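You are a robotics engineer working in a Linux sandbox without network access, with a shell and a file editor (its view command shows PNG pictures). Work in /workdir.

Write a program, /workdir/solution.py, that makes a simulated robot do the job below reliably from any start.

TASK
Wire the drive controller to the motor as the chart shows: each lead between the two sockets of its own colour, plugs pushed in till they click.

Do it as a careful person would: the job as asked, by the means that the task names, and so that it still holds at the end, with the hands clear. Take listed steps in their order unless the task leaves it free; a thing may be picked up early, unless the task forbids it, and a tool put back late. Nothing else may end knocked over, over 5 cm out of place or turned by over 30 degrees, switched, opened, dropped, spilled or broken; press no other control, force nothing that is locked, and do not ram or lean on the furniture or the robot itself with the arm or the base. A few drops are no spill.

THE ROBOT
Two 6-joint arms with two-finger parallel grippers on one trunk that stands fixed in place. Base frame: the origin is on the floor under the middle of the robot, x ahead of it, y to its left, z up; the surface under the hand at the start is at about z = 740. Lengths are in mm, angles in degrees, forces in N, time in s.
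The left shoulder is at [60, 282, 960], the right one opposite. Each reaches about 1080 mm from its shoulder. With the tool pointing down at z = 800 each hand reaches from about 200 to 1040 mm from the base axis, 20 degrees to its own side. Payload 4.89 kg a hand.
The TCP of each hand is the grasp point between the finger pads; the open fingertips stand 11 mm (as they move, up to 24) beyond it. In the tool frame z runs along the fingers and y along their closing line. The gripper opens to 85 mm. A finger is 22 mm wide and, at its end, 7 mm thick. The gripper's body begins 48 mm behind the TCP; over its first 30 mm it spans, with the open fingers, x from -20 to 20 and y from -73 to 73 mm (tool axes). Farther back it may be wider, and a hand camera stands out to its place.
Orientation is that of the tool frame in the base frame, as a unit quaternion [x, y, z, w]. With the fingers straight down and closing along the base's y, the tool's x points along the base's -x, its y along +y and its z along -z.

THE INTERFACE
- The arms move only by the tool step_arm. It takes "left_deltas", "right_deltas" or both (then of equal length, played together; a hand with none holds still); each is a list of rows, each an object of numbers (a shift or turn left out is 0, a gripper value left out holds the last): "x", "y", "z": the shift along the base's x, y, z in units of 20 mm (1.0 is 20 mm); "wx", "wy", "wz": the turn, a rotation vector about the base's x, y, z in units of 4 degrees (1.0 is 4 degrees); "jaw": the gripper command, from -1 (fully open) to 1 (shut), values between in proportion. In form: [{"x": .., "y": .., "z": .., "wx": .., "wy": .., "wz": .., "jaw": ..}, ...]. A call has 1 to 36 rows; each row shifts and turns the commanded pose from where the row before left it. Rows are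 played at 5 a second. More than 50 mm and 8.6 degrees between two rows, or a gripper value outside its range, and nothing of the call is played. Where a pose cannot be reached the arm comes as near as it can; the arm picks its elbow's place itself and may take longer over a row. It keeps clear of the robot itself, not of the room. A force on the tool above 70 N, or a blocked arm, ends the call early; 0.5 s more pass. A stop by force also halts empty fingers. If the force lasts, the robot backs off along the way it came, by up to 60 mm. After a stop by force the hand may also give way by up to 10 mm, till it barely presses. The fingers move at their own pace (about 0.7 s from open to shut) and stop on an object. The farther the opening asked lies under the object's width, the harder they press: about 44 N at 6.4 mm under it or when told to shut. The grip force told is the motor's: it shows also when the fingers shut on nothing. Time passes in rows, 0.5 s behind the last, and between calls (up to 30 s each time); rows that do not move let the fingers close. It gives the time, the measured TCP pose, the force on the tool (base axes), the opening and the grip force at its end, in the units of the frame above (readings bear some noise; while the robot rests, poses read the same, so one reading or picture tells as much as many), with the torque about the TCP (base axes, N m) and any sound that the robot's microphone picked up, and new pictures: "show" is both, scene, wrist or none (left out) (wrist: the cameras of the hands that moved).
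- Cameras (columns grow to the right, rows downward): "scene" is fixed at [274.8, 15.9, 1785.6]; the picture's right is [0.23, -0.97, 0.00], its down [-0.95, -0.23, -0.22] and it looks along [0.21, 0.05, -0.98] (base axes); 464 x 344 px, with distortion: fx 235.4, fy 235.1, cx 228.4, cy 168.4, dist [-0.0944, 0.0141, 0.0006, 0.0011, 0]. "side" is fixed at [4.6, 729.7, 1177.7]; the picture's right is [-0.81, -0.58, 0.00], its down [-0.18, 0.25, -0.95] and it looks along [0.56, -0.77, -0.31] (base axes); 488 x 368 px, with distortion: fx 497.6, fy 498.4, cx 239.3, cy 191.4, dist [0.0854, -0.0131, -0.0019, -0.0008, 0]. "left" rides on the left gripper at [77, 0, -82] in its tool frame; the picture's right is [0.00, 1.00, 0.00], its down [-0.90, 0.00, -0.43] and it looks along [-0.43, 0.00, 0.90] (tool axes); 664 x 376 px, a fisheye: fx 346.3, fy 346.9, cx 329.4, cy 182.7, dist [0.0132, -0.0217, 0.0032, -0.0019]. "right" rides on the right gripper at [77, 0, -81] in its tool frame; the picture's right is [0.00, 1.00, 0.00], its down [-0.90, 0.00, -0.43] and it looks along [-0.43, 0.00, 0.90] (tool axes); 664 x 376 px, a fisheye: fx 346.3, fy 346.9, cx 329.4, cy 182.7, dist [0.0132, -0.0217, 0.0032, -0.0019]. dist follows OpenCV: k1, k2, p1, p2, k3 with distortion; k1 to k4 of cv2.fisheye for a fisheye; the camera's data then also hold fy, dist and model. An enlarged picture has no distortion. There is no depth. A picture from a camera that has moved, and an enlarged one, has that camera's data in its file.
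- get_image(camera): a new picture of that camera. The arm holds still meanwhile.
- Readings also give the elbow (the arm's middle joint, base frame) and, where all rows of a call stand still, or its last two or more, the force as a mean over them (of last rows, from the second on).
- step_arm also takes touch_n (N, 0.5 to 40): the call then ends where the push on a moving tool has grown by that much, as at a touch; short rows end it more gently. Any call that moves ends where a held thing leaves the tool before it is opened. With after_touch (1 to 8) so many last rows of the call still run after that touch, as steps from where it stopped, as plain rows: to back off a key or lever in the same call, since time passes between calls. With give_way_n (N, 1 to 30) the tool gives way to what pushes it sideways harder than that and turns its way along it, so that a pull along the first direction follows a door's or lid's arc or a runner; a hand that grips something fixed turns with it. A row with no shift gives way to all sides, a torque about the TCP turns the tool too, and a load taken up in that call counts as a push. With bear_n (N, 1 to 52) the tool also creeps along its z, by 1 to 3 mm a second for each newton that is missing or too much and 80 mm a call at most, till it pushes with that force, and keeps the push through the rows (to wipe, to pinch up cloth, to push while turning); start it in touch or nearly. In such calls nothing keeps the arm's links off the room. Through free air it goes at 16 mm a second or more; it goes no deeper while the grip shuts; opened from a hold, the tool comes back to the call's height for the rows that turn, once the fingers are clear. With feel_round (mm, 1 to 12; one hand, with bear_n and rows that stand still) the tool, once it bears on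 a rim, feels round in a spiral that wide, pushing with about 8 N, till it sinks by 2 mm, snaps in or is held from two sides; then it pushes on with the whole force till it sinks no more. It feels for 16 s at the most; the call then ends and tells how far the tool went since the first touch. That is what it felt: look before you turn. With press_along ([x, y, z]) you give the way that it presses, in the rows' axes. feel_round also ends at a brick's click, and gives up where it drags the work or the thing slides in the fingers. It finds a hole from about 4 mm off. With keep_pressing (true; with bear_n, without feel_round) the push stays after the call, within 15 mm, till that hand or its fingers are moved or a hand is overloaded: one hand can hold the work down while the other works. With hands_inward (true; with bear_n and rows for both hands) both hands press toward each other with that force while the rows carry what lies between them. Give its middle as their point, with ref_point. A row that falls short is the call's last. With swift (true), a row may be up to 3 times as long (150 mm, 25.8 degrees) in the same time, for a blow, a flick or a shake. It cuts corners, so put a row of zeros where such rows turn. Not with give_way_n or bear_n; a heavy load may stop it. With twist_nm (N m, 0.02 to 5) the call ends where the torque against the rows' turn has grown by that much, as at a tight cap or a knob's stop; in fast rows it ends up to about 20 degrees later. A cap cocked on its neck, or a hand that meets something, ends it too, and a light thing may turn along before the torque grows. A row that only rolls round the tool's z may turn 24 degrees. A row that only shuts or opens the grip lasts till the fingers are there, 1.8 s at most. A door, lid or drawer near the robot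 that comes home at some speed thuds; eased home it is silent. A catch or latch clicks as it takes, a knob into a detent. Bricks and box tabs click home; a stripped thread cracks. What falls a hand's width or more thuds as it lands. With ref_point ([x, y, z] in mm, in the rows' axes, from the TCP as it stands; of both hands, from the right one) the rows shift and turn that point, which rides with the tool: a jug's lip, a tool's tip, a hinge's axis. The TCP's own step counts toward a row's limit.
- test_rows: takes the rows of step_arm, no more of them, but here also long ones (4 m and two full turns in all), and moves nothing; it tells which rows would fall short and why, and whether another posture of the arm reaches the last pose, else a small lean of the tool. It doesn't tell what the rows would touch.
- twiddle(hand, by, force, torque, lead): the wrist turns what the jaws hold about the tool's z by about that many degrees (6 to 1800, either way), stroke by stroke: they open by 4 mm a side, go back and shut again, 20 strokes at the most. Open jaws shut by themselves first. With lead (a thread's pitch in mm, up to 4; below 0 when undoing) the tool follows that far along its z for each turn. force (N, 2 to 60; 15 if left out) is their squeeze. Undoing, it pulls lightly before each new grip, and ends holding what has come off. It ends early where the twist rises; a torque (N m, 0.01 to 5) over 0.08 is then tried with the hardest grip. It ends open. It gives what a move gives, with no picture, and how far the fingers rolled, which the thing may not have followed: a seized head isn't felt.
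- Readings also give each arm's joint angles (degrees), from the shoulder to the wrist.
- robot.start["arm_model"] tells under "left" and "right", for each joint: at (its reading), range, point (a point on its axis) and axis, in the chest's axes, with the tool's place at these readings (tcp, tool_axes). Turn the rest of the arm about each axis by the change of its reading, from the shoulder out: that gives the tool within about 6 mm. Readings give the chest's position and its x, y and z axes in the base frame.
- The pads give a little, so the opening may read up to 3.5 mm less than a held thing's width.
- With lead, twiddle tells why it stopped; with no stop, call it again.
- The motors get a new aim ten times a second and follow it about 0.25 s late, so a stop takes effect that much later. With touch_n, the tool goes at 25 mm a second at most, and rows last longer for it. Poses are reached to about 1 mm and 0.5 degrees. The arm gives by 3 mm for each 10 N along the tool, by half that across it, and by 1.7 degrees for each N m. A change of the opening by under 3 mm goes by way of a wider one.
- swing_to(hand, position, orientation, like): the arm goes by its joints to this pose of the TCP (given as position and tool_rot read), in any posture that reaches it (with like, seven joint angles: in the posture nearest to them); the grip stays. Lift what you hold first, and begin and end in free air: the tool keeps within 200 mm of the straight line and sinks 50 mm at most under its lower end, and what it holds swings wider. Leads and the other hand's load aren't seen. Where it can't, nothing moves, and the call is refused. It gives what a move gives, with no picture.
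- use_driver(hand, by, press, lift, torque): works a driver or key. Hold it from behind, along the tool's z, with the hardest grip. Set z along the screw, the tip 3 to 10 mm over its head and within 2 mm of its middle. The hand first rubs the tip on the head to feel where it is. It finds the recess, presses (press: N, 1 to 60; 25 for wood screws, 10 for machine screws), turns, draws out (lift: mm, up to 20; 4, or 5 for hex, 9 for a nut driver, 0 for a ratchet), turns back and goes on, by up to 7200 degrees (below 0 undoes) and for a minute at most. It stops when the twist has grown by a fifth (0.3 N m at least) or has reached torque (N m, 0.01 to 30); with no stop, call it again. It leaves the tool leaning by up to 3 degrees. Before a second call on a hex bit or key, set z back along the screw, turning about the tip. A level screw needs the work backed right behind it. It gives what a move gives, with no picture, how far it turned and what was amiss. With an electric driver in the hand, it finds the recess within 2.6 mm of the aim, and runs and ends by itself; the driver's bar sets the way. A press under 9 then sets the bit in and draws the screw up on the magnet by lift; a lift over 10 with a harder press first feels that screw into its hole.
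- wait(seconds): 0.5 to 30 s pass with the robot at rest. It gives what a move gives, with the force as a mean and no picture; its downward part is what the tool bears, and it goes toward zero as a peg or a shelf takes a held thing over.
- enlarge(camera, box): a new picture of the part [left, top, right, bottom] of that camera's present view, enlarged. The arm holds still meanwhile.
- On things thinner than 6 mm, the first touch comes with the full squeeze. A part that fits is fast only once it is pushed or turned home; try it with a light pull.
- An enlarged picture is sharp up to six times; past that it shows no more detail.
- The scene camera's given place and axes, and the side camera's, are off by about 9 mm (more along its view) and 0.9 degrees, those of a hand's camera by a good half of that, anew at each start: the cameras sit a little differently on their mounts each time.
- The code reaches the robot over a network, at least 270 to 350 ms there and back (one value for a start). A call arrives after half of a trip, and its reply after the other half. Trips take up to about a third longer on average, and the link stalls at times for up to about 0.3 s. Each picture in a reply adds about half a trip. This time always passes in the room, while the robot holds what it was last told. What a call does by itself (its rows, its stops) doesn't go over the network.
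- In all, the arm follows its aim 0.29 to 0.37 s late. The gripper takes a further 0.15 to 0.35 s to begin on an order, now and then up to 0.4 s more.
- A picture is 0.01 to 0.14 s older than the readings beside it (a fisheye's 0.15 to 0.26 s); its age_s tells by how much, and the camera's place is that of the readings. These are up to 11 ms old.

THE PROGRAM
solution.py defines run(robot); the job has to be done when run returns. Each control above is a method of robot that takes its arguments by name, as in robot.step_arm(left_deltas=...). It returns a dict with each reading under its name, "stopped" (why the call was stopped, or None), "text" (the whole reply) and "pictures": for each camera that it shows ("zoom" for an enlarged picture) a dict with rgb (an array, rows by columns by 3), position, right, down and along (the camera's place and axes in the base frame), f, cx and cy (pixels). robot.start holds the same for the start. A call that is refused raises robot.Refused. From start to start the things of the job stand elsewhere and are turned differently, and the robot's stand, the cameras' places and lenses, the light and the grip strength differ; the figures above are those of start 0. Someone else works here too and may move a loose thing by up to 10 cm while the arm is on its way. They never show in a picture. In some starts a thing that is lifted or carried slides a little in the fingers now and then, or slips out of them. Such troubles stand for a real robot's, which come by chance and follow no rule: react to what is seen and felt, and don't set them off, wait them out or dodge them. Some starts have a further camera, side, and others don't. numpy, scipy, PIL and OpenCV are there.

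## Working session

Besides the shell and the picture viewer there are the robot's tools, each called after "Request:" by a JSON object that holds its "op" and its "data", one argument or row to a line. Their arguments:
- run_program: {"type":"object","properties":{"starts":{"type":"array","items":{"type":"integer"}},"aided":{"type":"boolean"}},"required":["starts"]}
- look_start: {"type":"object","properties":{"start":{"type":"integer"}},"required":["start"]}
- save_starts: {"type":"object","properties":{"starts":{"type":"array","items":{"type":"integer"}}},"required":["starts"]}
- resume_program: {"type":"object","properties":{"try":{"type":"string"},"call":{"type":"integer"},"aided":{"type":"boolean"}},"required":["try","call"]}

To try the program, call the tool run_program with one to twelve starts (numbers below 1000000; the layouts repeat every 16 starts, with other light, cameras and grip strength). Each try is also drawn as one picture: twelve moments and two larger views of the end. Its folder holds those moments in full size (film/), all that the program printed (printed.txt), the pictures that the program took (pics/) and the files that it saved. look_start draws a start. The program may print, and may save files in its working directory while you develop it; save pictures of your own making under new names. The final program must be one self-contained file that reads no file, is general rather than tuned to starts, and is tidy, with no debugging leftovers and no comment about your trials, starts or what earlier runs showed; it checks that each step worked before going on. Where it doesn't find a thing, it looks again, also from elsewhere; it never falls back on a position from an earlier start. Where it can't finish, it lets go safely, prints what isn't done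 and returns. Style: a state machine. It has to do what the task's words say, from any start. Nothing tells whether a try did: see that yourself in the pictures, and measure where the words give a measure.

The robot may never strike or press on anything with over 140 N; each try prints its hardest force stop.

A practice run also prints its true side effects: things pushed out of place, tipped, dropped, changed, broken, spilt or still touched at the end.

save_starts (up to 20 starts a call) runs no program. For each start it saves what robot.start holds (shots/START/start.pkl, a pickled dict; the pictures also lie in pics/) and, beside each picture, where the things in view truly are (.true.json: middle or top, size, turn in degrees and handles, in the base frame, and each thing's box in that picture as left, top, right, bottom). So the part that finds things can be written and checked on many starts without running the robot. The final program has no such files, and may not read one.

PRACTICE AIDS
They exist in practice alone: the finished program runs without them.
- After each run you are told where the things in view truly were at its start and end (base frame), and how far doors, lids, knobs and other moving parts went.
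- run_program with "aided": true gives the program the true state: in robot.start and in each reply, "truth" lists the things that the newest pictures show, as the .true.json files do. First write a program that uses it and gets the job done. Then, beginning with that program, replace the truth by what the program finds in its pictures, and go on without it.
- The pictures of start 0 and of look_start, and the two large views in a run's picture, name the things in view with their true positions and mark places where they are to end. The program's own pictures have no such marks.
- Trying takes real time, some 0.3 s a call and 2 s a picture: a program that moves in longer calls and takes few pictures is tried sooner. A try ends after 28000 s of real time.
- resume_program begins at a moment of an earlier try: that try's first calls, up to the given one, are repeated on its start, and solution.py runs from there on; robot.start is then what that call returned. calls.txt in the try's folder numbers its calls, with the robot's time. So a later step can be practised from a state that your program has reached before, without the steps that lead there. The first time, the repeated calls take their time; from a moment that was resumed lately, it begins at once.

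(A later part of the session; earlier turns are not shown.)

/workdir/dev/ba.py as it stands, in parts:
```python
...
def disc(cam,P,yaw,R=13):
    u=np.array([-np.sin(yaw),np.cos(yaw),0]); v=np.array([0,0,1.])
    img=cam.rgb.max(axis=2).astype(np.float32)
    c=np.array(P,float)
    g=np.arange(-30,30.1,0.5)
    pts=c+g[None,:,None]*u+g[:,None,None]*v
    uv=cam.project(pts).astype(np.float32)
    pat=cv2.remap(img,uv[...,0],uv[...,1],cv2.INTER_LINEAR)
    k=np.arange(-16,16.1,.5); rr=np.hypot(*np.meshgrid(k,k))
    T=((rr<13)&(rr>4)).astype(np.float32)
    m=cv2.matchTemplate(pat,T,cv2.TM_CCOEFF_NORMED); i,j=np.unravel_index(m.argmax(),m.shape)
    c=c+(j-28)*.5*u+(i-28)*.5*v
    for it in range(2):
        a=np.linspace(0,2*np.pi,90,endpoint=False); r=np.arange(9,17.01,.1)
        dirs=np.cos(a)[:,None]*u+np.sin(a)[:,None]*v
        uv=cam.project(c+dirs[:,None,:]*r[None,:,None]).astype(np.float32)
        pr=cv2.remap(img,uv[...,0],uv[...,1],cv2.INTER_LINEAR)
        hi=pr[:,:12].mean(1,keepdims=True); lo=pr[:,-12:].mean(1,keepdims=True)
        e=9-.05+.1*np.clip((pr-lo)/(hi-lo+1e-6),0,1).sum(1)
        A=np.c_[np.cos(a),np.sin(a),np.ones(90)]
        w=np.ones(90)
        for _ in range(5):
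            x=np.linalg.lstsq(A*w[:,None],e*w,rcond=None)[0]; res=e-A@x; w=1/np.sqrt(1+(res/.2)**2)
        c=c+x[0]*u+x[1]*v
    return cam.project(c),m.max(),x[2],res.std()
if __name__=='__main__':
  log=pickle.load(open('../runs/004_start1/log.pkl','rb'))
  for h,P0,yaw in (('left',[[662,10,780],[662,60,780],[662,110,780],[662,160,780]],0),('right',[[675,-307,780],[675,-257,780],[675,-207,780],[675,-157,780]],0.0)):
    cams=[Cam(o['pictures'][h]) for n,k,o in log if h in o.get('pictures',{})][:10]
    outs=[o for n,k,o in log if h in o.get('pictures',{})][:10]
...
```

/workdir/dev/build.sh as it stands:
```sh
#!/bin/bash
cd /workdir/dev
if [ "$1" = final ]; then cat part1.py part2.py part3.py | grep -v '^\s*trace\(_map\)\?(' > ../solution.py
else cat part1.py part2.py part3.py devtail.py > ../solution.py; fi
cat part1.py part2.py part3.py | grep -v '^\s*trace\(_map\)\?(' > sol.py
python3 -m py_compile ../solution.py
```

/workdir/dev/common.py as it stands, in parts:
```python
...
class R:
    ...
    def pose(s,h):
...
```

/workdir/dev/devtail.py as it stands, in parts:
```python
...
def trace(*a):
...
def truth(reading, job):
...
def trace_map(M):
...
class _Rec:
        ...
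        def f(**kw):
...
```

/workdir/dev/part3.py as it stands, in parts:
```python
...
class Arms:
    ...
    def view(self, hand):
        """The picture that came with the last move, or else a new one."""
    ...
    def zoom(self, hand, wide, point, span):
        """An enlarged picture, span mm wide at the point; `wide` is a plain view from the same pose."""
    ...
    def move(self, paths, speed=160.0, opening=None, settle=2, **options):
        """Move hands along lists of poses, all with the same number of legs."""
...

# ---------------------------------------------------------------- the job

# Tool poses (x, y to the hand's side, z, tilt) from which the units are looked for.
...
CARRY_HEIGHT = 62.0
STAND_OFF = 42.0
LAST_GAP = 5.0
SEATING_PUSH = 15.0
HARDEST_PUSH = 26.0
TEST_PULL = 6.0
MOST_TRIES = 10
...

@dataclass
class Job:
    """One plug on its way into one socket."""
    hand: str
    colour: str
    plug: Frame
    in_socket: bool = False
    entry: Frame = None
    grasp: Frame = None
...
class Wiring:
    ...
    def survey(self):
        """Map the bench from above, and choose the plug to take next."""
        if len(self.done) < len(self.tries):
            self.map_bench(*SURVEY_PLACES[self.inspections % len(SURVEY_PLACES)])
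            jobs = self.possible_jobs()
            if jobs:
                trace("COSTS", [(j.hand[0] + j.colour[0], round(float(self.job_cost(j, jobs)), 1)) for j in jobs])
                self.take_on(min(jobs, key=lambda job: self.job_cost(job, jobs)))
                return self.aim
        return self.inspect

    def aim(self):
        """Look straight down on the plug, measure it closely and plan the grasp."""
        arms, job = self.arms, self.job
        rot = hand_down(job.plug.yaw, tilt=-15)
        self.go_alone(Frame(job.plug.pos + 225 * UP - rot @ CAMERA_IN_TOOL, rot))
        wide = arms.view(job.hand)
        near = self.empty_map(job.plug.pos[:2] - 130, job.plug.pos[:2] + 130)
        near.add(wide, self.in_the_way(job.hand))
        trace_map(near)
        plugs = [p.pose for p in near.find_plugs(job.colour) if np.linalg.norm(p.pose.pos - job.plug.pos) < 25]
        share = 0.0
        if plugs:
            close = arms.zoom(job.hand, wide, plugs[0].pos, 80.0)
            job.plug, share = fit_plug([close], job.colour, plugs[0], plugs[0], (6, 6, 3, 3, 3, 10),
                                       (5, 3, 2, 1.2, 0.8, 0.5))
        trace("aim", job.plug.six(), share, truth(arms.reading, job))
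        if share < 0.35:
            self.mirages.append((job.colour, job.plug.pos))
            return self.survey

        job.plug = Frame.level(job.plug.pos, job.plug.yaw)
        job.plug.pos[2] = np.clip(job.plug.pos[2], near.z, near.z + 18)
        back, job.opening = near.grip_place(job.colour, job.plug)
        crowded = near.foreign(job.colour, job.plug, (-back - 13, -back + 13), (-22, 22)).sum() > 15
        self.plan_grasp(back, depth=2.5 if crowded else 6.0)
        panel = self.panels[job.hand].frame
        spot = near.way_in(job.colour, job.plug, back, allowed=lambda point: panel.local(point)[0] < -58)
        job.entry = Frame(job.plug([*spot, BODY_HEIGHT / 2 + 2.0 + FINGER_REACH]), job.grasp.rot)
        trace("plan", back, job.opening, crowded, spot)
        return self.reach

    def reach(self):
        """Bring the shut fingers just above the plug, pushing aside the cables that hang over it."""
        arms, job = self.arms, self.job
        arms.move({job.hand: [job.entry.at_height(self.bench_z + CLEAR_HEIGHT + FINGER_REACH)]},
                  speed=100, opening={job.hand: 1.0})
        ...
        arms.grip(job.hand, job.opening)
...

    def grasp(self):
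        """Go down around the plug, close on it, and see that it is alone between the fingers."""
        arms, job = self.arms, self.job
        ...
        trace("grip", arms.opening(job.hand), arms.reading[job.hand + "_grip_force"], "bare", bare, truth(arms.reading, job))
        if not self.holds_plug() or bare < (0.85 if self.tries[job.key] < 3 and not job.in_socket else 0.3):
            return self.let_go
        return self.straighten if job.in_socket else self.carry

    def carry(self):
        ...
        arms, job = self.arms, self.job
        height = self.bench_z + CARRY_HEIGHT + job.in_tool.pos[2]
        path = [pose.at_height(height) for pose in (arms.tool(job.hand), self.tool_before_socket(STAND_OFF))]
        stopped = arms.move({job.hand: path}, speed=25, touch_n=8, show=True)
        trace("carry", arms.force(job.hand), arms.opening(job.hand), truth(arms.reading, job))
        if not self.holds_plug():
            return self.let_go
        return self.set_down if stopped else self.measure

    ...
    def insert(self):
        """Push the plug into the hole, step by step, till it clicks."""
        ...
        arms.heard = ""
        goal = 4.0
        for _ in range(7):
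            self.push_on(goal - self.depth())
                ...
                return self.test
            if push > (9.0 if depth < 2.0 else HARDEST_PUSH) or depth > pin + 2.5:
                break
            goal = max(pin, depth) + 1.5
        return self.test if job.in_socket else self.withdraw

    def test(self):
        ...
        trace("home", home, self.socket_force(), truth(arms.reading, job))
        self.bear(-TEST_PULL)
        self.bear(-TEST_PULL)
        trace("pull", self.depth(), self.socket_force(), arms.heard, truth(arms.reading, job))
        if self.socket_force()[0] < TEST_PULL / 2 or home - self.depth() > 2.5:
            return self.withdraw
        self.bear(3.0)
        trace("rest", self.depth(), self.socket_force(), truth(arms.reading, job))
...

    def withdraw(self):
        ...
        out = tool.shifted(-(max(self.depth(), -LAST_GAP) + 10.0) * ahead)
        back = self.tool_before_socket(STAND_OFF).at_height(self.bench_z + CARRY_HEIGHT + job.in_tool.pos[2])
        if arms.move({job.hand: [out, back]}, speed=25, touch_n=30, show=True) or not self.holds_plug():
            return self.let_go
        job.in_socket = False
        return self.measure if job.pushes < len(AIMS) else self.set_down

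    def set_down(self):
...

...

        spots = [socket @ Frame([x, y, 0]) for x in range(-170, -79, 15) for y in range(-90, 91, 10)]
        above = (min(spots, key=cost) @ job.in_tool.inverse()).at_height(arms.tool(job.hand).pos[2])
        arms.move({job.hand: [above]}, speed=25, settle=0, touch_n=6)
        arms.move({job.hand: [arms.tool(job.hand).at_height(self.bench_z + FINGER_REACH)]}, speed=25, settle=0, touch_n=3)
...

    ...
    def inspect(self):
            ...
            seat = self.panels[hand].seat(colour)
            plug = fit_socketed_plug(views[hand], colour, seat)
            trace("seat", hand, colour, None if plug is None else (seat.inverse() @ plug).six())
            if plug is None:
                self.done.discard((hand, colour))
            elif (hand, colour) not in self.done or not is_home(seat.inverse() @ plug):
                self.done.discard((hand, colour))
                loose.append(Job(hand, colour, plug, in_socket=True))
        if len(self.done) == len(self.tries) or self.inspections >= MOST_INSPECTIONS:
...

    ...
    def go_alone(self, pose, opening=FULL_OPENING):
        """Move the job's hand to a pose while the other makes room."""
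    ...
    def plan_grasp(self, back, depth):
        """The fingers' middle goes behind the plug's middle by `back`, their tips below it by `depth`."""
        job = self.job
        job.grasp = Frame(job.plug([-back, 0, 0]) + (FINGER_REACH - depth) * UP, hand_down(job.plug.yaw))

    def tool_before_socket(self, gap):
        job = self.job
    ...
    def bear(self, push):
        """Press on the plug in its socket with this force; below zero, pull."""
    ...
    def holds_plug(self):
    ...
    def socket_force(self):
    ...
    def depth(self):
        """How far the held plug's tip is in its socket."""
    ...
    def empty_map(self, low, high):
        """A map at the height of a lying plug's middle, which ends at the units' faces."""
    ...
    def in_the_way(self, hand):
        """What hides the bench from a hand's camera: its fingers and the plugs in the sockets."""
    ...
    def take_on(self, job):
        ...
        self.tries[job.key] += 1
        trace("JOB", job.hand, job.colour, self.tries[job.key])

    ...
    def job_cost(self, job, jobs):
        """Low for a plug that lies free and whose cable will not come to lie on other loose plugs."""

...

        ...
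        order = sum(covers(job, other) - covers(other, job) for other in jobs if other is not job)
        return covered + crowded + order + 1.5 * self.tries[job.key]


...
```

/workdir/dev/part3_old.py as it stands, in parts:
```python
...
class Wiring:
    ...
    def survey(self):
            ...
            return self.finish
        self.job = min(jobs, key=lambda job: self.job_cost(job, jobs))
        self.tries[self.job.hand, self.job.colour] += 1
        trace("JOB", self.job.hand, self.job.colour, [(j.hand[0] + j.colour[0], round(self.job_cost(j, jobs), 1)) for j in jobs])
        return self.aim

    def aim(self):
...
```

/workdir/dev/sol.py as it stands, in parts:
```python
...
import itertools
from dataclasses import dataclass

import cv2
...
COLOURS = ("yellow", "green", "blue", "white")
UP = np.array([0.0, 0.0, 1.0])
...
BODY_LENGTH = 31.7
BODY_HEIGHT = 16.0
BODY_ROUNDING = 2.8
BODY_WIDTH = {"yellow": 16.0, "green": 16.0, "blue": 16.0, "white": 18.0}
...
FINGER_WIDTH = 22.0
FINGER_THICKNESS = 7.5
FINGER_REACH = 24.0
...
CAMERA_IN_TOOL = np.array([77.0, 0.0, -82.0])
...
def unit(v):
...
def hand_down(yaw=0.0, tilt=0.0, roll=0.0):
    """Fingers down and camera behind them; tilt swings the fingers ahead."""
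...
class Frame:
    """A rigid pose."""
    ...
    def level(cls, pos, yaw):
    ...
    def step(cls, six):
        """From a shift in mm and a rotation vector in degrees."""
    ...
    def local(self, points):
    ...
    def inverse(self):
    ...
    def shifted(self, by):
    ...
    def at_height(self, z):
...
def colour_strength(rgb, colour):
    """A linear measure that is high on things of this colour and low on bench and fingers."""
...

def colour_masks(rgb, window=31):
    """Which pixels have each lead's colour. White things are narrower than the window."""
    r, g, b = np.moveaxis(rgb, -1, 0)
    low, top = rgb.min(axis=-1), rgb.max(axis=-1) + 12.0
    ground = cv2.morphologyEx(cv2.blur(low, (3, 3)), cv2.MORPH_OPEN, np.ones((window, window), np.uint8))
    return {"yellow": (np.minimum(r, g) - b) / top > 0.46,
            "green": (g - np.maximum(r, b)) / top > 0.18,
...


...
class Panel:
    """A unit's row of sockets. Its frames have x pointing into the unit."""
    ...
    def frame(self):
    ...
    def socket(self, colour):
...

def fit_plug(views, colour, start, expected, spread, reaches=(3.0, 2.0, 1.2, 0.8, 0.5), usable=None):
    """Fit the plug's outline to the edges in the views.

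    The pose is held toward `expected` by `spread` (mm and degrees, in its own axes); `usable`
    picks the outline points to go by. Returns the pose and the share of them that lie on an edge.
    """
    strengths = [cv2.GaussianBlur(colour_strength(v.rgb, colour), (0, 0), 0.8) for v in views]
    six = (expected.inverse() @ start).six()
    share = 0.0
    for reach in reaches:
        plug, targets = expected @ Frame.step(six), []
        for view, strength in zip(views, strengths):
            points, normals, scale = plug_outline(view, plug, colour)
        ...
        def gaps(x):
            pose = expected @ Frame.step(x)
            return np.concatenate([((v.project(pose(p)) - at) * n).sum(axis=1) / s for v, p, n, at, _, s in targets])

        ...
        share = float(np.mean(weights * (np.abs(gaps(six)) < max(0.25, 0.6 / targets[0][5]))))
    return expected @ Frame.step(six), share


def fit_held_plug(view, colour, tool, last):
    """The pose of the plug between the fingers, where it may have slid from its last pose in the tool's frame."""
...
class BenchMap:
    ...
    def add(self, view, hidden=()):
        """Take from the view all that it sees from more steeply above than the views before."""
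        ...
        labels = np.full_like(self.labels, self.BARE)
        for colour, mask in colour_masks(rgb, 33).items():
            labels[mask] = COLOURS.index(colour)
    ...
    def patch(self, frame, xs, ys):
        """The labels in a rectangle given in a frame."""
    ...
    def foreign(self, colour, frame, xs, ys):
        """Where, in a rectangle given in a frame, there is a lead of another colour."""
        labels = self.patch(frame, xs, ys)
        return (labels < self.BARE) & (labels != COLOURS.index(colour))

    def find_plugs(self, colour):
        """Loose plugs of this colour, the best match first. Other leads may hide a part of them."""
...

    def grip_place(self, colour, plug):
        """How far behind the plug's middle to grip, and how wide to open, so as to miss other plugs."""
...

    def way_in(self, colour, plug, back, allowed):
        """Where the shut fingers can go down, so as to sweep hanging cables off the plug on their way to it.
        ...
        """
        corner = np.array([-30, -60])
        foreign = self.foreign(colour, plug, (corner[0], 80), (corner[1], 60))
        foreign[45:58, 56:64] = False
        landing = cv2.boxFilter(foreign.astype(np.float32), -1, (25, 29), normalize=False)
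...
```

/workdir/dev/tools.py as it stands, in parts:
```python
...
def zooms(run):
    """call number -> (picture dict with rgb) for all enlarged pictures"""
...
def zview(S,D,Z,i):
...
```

View /tmp/m.png

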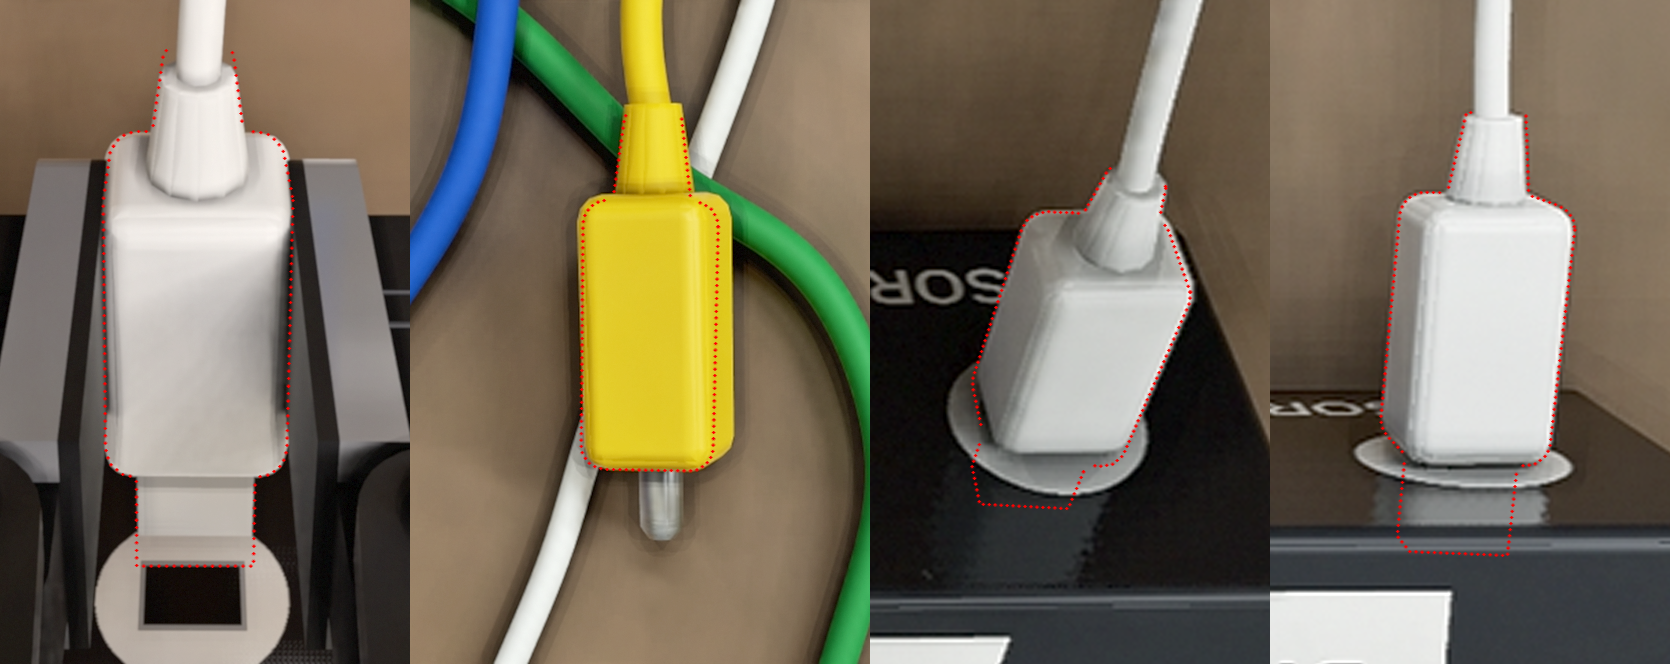

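```bash
cd /workdir/dev; python3 - <<'E'
import re
def sub(s,a,b,n=1):
    assert s.count(a)>=1,a
    return s.replace(a,b)
s=open('part1.py').read()
s=sub(s,'''def colour_masks(rgb, window=31):
    """Which pixels have each lead's colour. White things are narrower than the window."""''','''def colour_masks(rgb):
    """Which pixels have each lead's colour. White things are taken to be under 33 pixels wide."""''')
s=sub(s,'''    ground = cv2.morphologyEx(cv2.blur(low, (3, 3)), cv2.MORPH_OPEN, np.ones((window, window), np.uint8))
''','''    ground = np.maximum(cv2.morphologyEx(cv2.blur(low, (3, 3)), cv2.MORPH_OPEN, np.ones((33, 33), np.uint8)),
                        cv2.medianBlur(low.astype(np.uint8), 81))
''')
s=sub(s,'''def fit_plug(views, colour, start, expected, spread, reaches=(3.0, 2.0, 1.2, 0.8, 0.5), usable=None):
    """Fit the plug's outline to the edges in the views.

    The pose is held toward `expected` by `spread` (mm and degrees, in its own axes); `usable`
    picks the outline points to go by. Returns the pose and the share of them that lie on an edge.
    """
    strengths = [cv2.GaussianBlur(colour_strength(v.rgb, colour), (0, 0), 0.8) for v in views]
    six = (expected.inverse() @ start).six()
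    share = 0.0
    for reach in reaches:
        plug, targets = expected @ Frame.step(six), []
''','''def fit_plug(views, colour, start, spread, reaches=(3.0, 2.0, 1.2, 0.8, 0.5), usable=None, pivot=0.0):
    """Fit the plug's outline to the edges in the views.

    The pose is held toward `start` by `spread` (mm and degrees, in its own axes, about a pivot on its
    axis); `usable` picks the outline points to go by. Returns the pose and the share of them on an edge.
    """
    strengths = [cv2.GaussianBlur(colour_strength(v.rgb, colour), (0, 0), 0.8) for v in views]
    six, share = np.zeros(6), 0.0

    def moved(x):
        return start @ Frame([pivot, 0, 0]) @ Frame.step(x) @ Frame([-pivot, 0, 0])

    for reach in reaches:
        plug, targets = moved(six), []
''')
s=sub(s,"pose = expected @ Frame.step(x)","pose = moved(x)")
s=sub(s,"    return expected @ Frame.step(six), share","    return moved(six), share")
s=s[:s.index("def fit_held_plug")]+'''def best_fit(fits, enough):
    """The first of the fits whose share is enough, or else the best."""
    best = None
    for fit in fits:
        if best is None or fit[1] > best[1]:
            best = fit
        if best[1] > enough:
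            break
    return best


def fit_lying_plug(view, colour, rough):
    """The pose of a loose plug, which may lie rolled on top of cables."""
    starts = (rough @ Frame.step([0, 0, z, roll, 0, 0]) for z, roll in ((0, 0), (5, 20), (5, -20), (5, 40), (1, 90)))
    return best_fit((fit_plug([view], colour, start, (6, 6, 3, 8, 3, 10), (5, 3, 2, 1.2, 0.8, 0.5))
                     for start in starts), enough=0.8)


def fit_held_plug(view, colour, tool, last):
    """The pose of the plug between the fingers, where it may have slid from its last pose in the tool's frame."""

    def clear_of_pads(points):
        return np.abs(tool.local(points)[:, 1]) < BODY_WIDTH[colour] / 2 - 1.2

    starts = (tool @ last @ Frame.step([x, 0, z, 0, pitch, 0])
              for pitch, z, x in itertools.product((0, 15, -15), (0, -5), (0, -6, 6)))
    return best_fit((fit_plug([view], colour, start, (6, 1, 6, 0.5, 10, 1), usable=clear_of_pads)
                     for start in starts), enough=0.9)


def fit_socketed_plug(views, colour, seat):
    """The pose of a plug whose pin is in the socket, fully or not."""

    def clear_of_disc(points):
        return seat.local(points)[:, 0] < 4.0

    starts = (seat @ Frame.step([-out, 0, -0.35 * droop, 0, -droop, 0]) for out, droop in ((0, 0), (3, 5), (7, 12)))
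    return best_fit((fit_plug(views, colour, start, (5, 0.3, 0.3, 3, 8, 6), usable=clear_of_disc, pivot=BODY_LENGTH / 2 + 3)
                     for start in starts), enough=0.75)


def is_home(offset):
    """Whether a plug this far from its seat is straight and fully in."""
    return offset.pos[0] > -1.8 and np.linalg.norm(offset.pos[1:]) < 3.0
'''
open('part1.py','w').write(s)

s=open('part2.py').read()
s=sub(s,"colour_masks(rgb, 33)","colour_masks(rgb)")
s=sub(s,'''        """Where, in a rectangle given in a frame, there is a lead of another colour."""
        labels = self.patch(frame, xs, ys)
        return (labels < self.BARE) & (labels != COLOURS.index(colour))''','''        """Where, in a rectangle given in a frame, there is a lead of another colour or nothing is known."""
        return ~np.isin(self.patch(frame, xs, ys), (self.BARE, COLOURS.index(colour)))''')
a=s.index("    def grip_place"); b=s.index("    def way_in")
s=s[:a]+'''    def grip_place(self, colour, plug, width):
        """How far behind the plug's middle to grip and how wide to open; None if plugs are in the fingers' way."""
        bodies = cv2.morphologyEx(self.foreign(colour, plug, (-40, 40), (-40, 40)).astype(np.uint8),
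                                  cv2.MORPH_OPEN, np.ones((13, 13), np.uint8))
        for play, back in itertools.product((9.0, 5.0), (4, 1, 8, 12)):
            x, y = int(FINGER_WIDTH / 2 + 2), int((width + play) / 2 + FINGER_THICKNESS + 1.5)
            if bodies[40 - back - x:40 - back + x, 40 - y:40 + y].sum() < 15:
                return back, width + play
        return None

'''+s[b:]
s=sub(s,"corner = np.array([-30, -60])","corner = np.array([-50, -60])")
s=sub(s,"foreign[45:58, 56:64] = False","foreign[65:78, 56:64] = False")
open('part2.py','w').write(s)

s=open('part3.py').read()
s=sub(s,"STAND_OFF = 42.0","STAND_OFF = 72.0")
s=sub(s,"TEST_PULL = 6.0","TEST_PULL = 5.0\nSLEEVE_GRIP = 31")
s=sub(s,'''@dataclass
class Job:
    """One plug on its way into one socket."""
    hand: str
    colour: str
    plug: Frame
    in_socket: bool = False
''','''class Errand(Enum):
    PLUG_IN = "carry it to its socket"
    PRESS_HOME = "it hangs in its socket and needs a push"
    MOVE_ASIDE = "lay it down elsewhere, the right way round"
    TOW = "drag it by its sleeve to where it can be gripped"


@dataclass
class Job:
    """One plug, the unit that it is meant for, and what is to be done with it next."""
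    hand: str
    colour: str
    plug: Frame
    errand: Errand = Errand.PLUG_IN
''')
s=sub(s,'''                self.take_on(min(jobs, key=lambda job: self.job_cost(job, jobs)))
                return self.aim
''','''                job = min(jobs, key=lambda job: self.job_cost(job, jobs))
                buried = [other for other in jobs if self.buries(job, other)]
                self.take_on(replace(buried[0], errand=Errand.MOVE_ASIDE) if buried else job)
                return self.aim
''')
a=s.index("    def aim(self)"); b=s.index("    def reach(self)")
s=s[:a]+'''    def aim(self):
        """Look straight down on the plug, measure it closely and plan the grasp."""
        arms, job = self.arms, self.job
        panel = self.panels[job.hand].frame
        rot = hand_down(grip_yaw(job.plug), tilt=-15)
        self.go_alone(Frame(job.plug.pos + 225 * UP - rot @ CAMERA_IN_TOOL, rot))
        wide = arms.view(job.hand)
        near = self.empty_map(job.plug.pos[:2] - 130, job.plug.pos[:2] + 130)
        near.add(wide, self.in_the_way(job.hand))
        trace_map(near)
        rough = next((p.pose for p in near.find_plugs(job.colour) if np.linalg.norm(p.pose.pos - job.plug.pos) < 25), job.plug)
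        plug, share = fit_lying_plug(arms.zoom(job.hand, wide, rough.pos, 80.0), job.colour, rough)
        trace("aim", plug.six(), share, truth(arms.reading, job))
        place = None
        if share > 0.4:
            job.plug = Frame.level([*plug.pos[:2], np.clip(plug.pos[2], near.z, near.z + 18)], plug.yaw)
            width = np.abs(plug.rot[2, [2, 1]]) @ [BODY_WIDTH[job.colour], BODY_HEIGHT - BODY_ROUNDING]
            place = near.grip_place(job.colour, job.plug, max(width, BODY_WIDTH[job.colour]))
        elif near.foreign(job.colour, job.plug, (-16, 16), (-8, 8)).mean() < 0.4:
            self.mirages.append((job.colour, job.plug.pos))
            return self.survey

        if place is None or self.tries[job.key] % 4 == 0:
            job.errand, place = Errand.TOW, (SLEEVE_GRIP, 22.0)
        elif grip_yaw(job.plug) != job.plug.yaw:
            job.errand = Errand.MOVE_ASIDE
        back, job.opening = place
        crowded = near.foreign(job.colour, job.plug, (-back - 13, -back + 13), (-22, 22)).sum() > 15
        self.plan_grasp(back, depth=2.5 if crowded else 6.0)
        spot = near.way_in(job.colour, job.plug, back, allowed=lambda point: panel.local(point)[0] < -58)
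        job.entry = Frame(job.plug([*spot, BODY_HEIGHT / 2 + 2.5 + FINGER_REACH]), job.grasp.rot)
        trace("plan", job.errand.name, back, job.opening, crowded, spot)
        return self.reach

'''+s[b:]
s=sub(s,'''        if not self.holds_plug() or bare < (0.85 if self.tries[job.key] < 3 and not job.in_socket else 0.3):
            return self.let_go
        return self.straighten if job.in_socket else self.carry
''','''        if job.errand is Errand.TOW:
            return self.tow
        fussy = job.errand is Errand.PLUG_IN and self.tries[job.key] < 3
        if not self.holds_plug() or bare < (0.85 if fussy else 0.3):
            return self.let_go
        return self.straighten if job.errand is Errand.PRESS_HOME else self.carry

    def tow(self):
        """Drag the plug along the bench, away from the unit."""
        arms, job = self.arms, self.job
        panel, tool = self.panels[job.hand].frame, arms.tool(job.hand).shifted(3.0 * UP)
        way = max(40.0, 115.0 + panel.local(job.plug.pos)[0])
        arms.move({job.hand: [tool, tool.shifted(-way * panel.rot[:, 0])]}, speed=25, touch_n=4)
        return self.let_go
''')
s=sub(s,'''        height = self.bench_z + CARRY_HEIGHT + job.in_tool.pos[2]
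        path = [pose.at_height(height) for pose in (arms.tool(job.hand), self.tool_before_socket(STAND_OFF))]
        stopped = arms.move({job.hand: path}, speed=25, touch_n=8, show=True)
''','''        path = [self.at_carry_height(arms.tool(job.hand))]
        if job.errand is Errand.PLUG_IN:
            path.append(self.at_carry_height(self.tool_before_socket(STAND_OFF)))
        stopped = arms.move({job.hand: path}, speed=25, touch_n=8, show=True)
''')
s=sub(s,"return self.set_down if stopped else self.measure","return self.measure if job.errand is Errand.PLUG_IN and not stopped else self.set_down")
s=sub(s,'''        goal = 4.0
''','''        goal = max(4.0, self.depth() + 3.0)
''')
s=sub(s,'''            if push > (9.0 if depth < 2.0 else HARDEST_PUSH) or depth > pin + 2.5:
                break
            goal = max(pin, depth) + 1.5
        return self.test if job.in_socket else self.withdraw
''','''            if job.errand is Errand.PRESS_HOME and push > SEATING_PUSH and depth > pin - 1.5:
                return self.test
            if push > (9.0 if depth < 2.0 else HARDEST_PUSH) or depth > pin + 2.5:
                break
            goal = max(pin, depth) + 1.5
        return self.test if job.errand is Errand.PRESS_HOME else self.withdraw
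''')
s=sub(s,'''        self.bear(-TEST_PULL)
        self.bear(-TEST_PULL)
        trace("pull", self.depth(), self.socket_force(), arms.heard, truth(arms.reading, job))
        if self.socket_force()[0] < TEST_PULL / 2 or home - self.depth() > 2.5:
            return self.withdraw
''','''        for _ in range(5):
            self.bear(-TEST_PULL)
            trace("pull", self.depth(), self.socket_force(), arms.heard, truth(arms.reading, job))
            if home - self.depth() > 2.5:
                return self.withdraw
            if self.socket_force()[0] > 0.75 * TEST_PULL:
                break
''')
s=sub(s,"back = self.tool_before_socket(STAND_OFF).at_height(self.bench_z + CARRY_HEIGHT + job.in_tool.pos[2])","back = self.at_carry_height(self.tool_before_socket(STAND_OFF))")
s=sub(s,"        job.in_socket = False\n","        job.errand = Errand.PLUG_IN\n")
s=sub(s,'''        above = (min(spots, key=cost) @ job.in_tool.inverse()).at_height(arms.tool(job.hand).pos[2])
''','''        rot = hand_down(np.clip(grip_yaw(now) - now.yaw, -90, 90))
        above = self.at_carry_height(Frame(min(spots, key=cost).pos - rot @ job.in_tool.pos, rot))
''')
s=sub(s,"for x in range(-170, -79, 15)","for x in range(-175, -99, 15)")
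s=sub(s,'''            plug = fit_socketed_plug(views[hand], colour, seat)
            trace("seat", hand, colour, None if plug is None else (seat.inverse() @ plug).six())
            if plug is None:
''','''            plug, share = fit_socketed_plug(views[hand], colour, seat)
            trace("seat", hand, colour, (seat.inverse() @ plug).six(), share)
            if share < 0.35:
''')
s=sub(s,"Job(hand, colour, plug, in_socket=True)","Job(hand, colour, plug, Errand.PRESS_HOME)")
s=sub(s,"hand_down(job.plug.yaw))\n\n    def tool_before","hand_down(grip_yaw(job.plug)))\n\n    def at_carry_height(self, tool):\n        return tool.at_height(self.bench_z + CARRY_HEIGHT + self.job.in_tool.pos[2])\n\n    def tool_before")
s=sub(s,'''        return covered + crowded + order + 1.5 * self.tries[job.key]
''','''        buried = sum(self.buries(job, other) for other in jobs)
        return covered + crowded + order + 20.0 * buried + 1.5 * self.tries[job.key]

    def buries(self, job, other):
        """Whether the other plug lies so near the job's socket that it could not be gripped afterward."""
        x, y, _ = self.panels[job.hand].socket(job.colour).local(other.plug.pos)
        return other is not job and x > -72 and abs(y) < 34
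''')
s=sub(s,'''# ---------------------------------------------------------------- the job
''','''def grip_yaw(plug):
    """The hand's yaw for gripping a plug: from behind, or from the front if it points away from the units."""
    return plug.yaw if abs(plug.yaw) < 100 else plug.yaw - np.copysign(180, plug.yaw)


# ---------------------------------------------------------------- the job
''')
s=sub(s,'''        trace("JOB", job.hand, job.colour, self.tries[job.key])''','''        trace("JOB", job.hand, job.colour, self.tries[job.key], job.errand.name)''')
open('part3.py','w').write(s)
s=open('part1.py').read()
s=sub(s,"from dataclasses import dataclass\n","from dataclasses import dataclass, replace\nfrom enum import Enum\n")
open('part1.py','w').write(s)
E
./build.sh; cat > /tmp/b.py <<'E'
import sys,time; sys.path.insert(0,'/workdir/dev')
import sol as S
from tools import *
D,Z=zooms('010_start22'); i=min(Z); t=time.time()
p,sh=S.fit_lying_plug(zview(S,D,Z,i),'yellow',S.Frame.level([344,144,748],24)); print(p.six(),sh,time.time()-t)
for run in ('010_start16','010_start17','010_start22','010_start25','010_start26','010_start29'):
    D,Z=zooms(run); ks=sorted(Z); groups=[ks[k:k+4] for k in range(len(ks)-3) if ks[k+3]-ks[k]==4]
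    for g in groups[:3]:
        out=[]; t=time.time()
        for n,h in enumerate(S.HANDS):
            vs=[zview(S,D,Z,i) for i in g[n::2]]
            for c in S.COLOURS:
                seat=S.Panel(D['panels'][h]).seat(c); p,sh=S.fit_socketed_plug(vs,c,seat)
                out.append('%5.1f%5.1f%5.1f(%d)'%(*(seat.inverse()@p).pos,min(sh*10,9)))
        print(run[-2:],*out,round(time.time()-t))
E
python3 /tmp/b.py
```

```text
[344.09 144.79 752.79  13.16   5.54  24.1 ] 0.922432541847229 0.1104588508605957
16   0.1 -0.2 -0.1(9)   0.1  0.3 -0.3(9)  -0.1  0.4  0.2(8)  -0.3  0.1  0.1(8)  -0.0  0.5 -0.1(9)   0.0  0.0  0.2(8)  -0.3  1.3  0.0(9)  -0.2  0.3 -0.2(9) 1
17   0.1  0.1  0.3(8)   0.2  0.4  0.2(7)   0.0  0.3  0.6(6)  -1.0 -0.1  1.1(6)   0.2  0.8  0.0(9)  -0.1 -0.8  0.2(7)   0.3  0.4  0.3(9)   0.1  0.1 -0.3(9) 1
17  -0.0  0.3  0.4(8)   0.0  0.5  0.3(7)  -0.1  0.4  0.5(8)  -0.4  0.2  0.9(8)   0.1  0.6  0.1(7)  -0.1 -1.0  0.5(5)   0.4  0.1 -0.1(9)   0.1 -0.1 -0.5(9) 1
22   0.1 -0.4  0.1(8)   0.2  0.5 -0.1(8)  -0.1  0.4  0.6(7)  -0.3  0.1  0.3(7)  -0.2  0.7  0.4(9)  -0.1  0.1  0.7(7)  -0.1  0.7  0.2(9)  -0.2  0.3  0.1(9) 1
25   0.6 -0.1 -0.1(8)   0.8  0.3  0.0(8)   0.9  0.4 -0.1(8)   0.7  0.4  0.1(7)  -0.1  1.1  0.0(9)  -0.5  0.0 -0.7(6)  -0.1  0.6 -0.5(9)  -0.3  0.3 -0.9(9) 1
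26   0.3 -0.0  0.1(9)   0.5  0.4 -0.1(8)   0.4  0.4  0.2(8)   0.2  0.2  0.1(8)  -0.0  0.7  0.2(8)  -0.1 -0.2  0.4(6)   0.1  0.3 -0.2(9)  -0.1  0.5  0.0(8) 1
29   0.1 -0.0  0.2(9)   0.3  0.4  0.1(9)   0.2  0.7  0.2(8)  -0.1  0.3 -0.5(9)  -0.1  0.5  0.3(9)  -0.1  0.0  0.2(8)  -3.3 -0.1 -1.8(0)  -0.3  0.2  0.9(9) 1
29   0.1 -0.2  0.0(9)   0.2  0.4  0.0(9)  -0.0  0.7  0.4(8)  -0.2  0.1 -0.3(7)   0.2  0.4 -0.3(9)   0.1  0.0 -0.2(8)  -0.0  0.0  0.0(0)  -0.2  0.1  0.4(9) 1
29  -0.2  0.1  0.7(6)  -0.1  0.4  0.3(6)   0.0  0.7  0.3(7)  -0.3  0.3 -0.3(9)  -0.1  0.6  0.1(9)  -0.1  0.2 -0.1(9)  -3.1 -0.1 -1.8(0)  -0.4  0.2  0.9(9) 1
```

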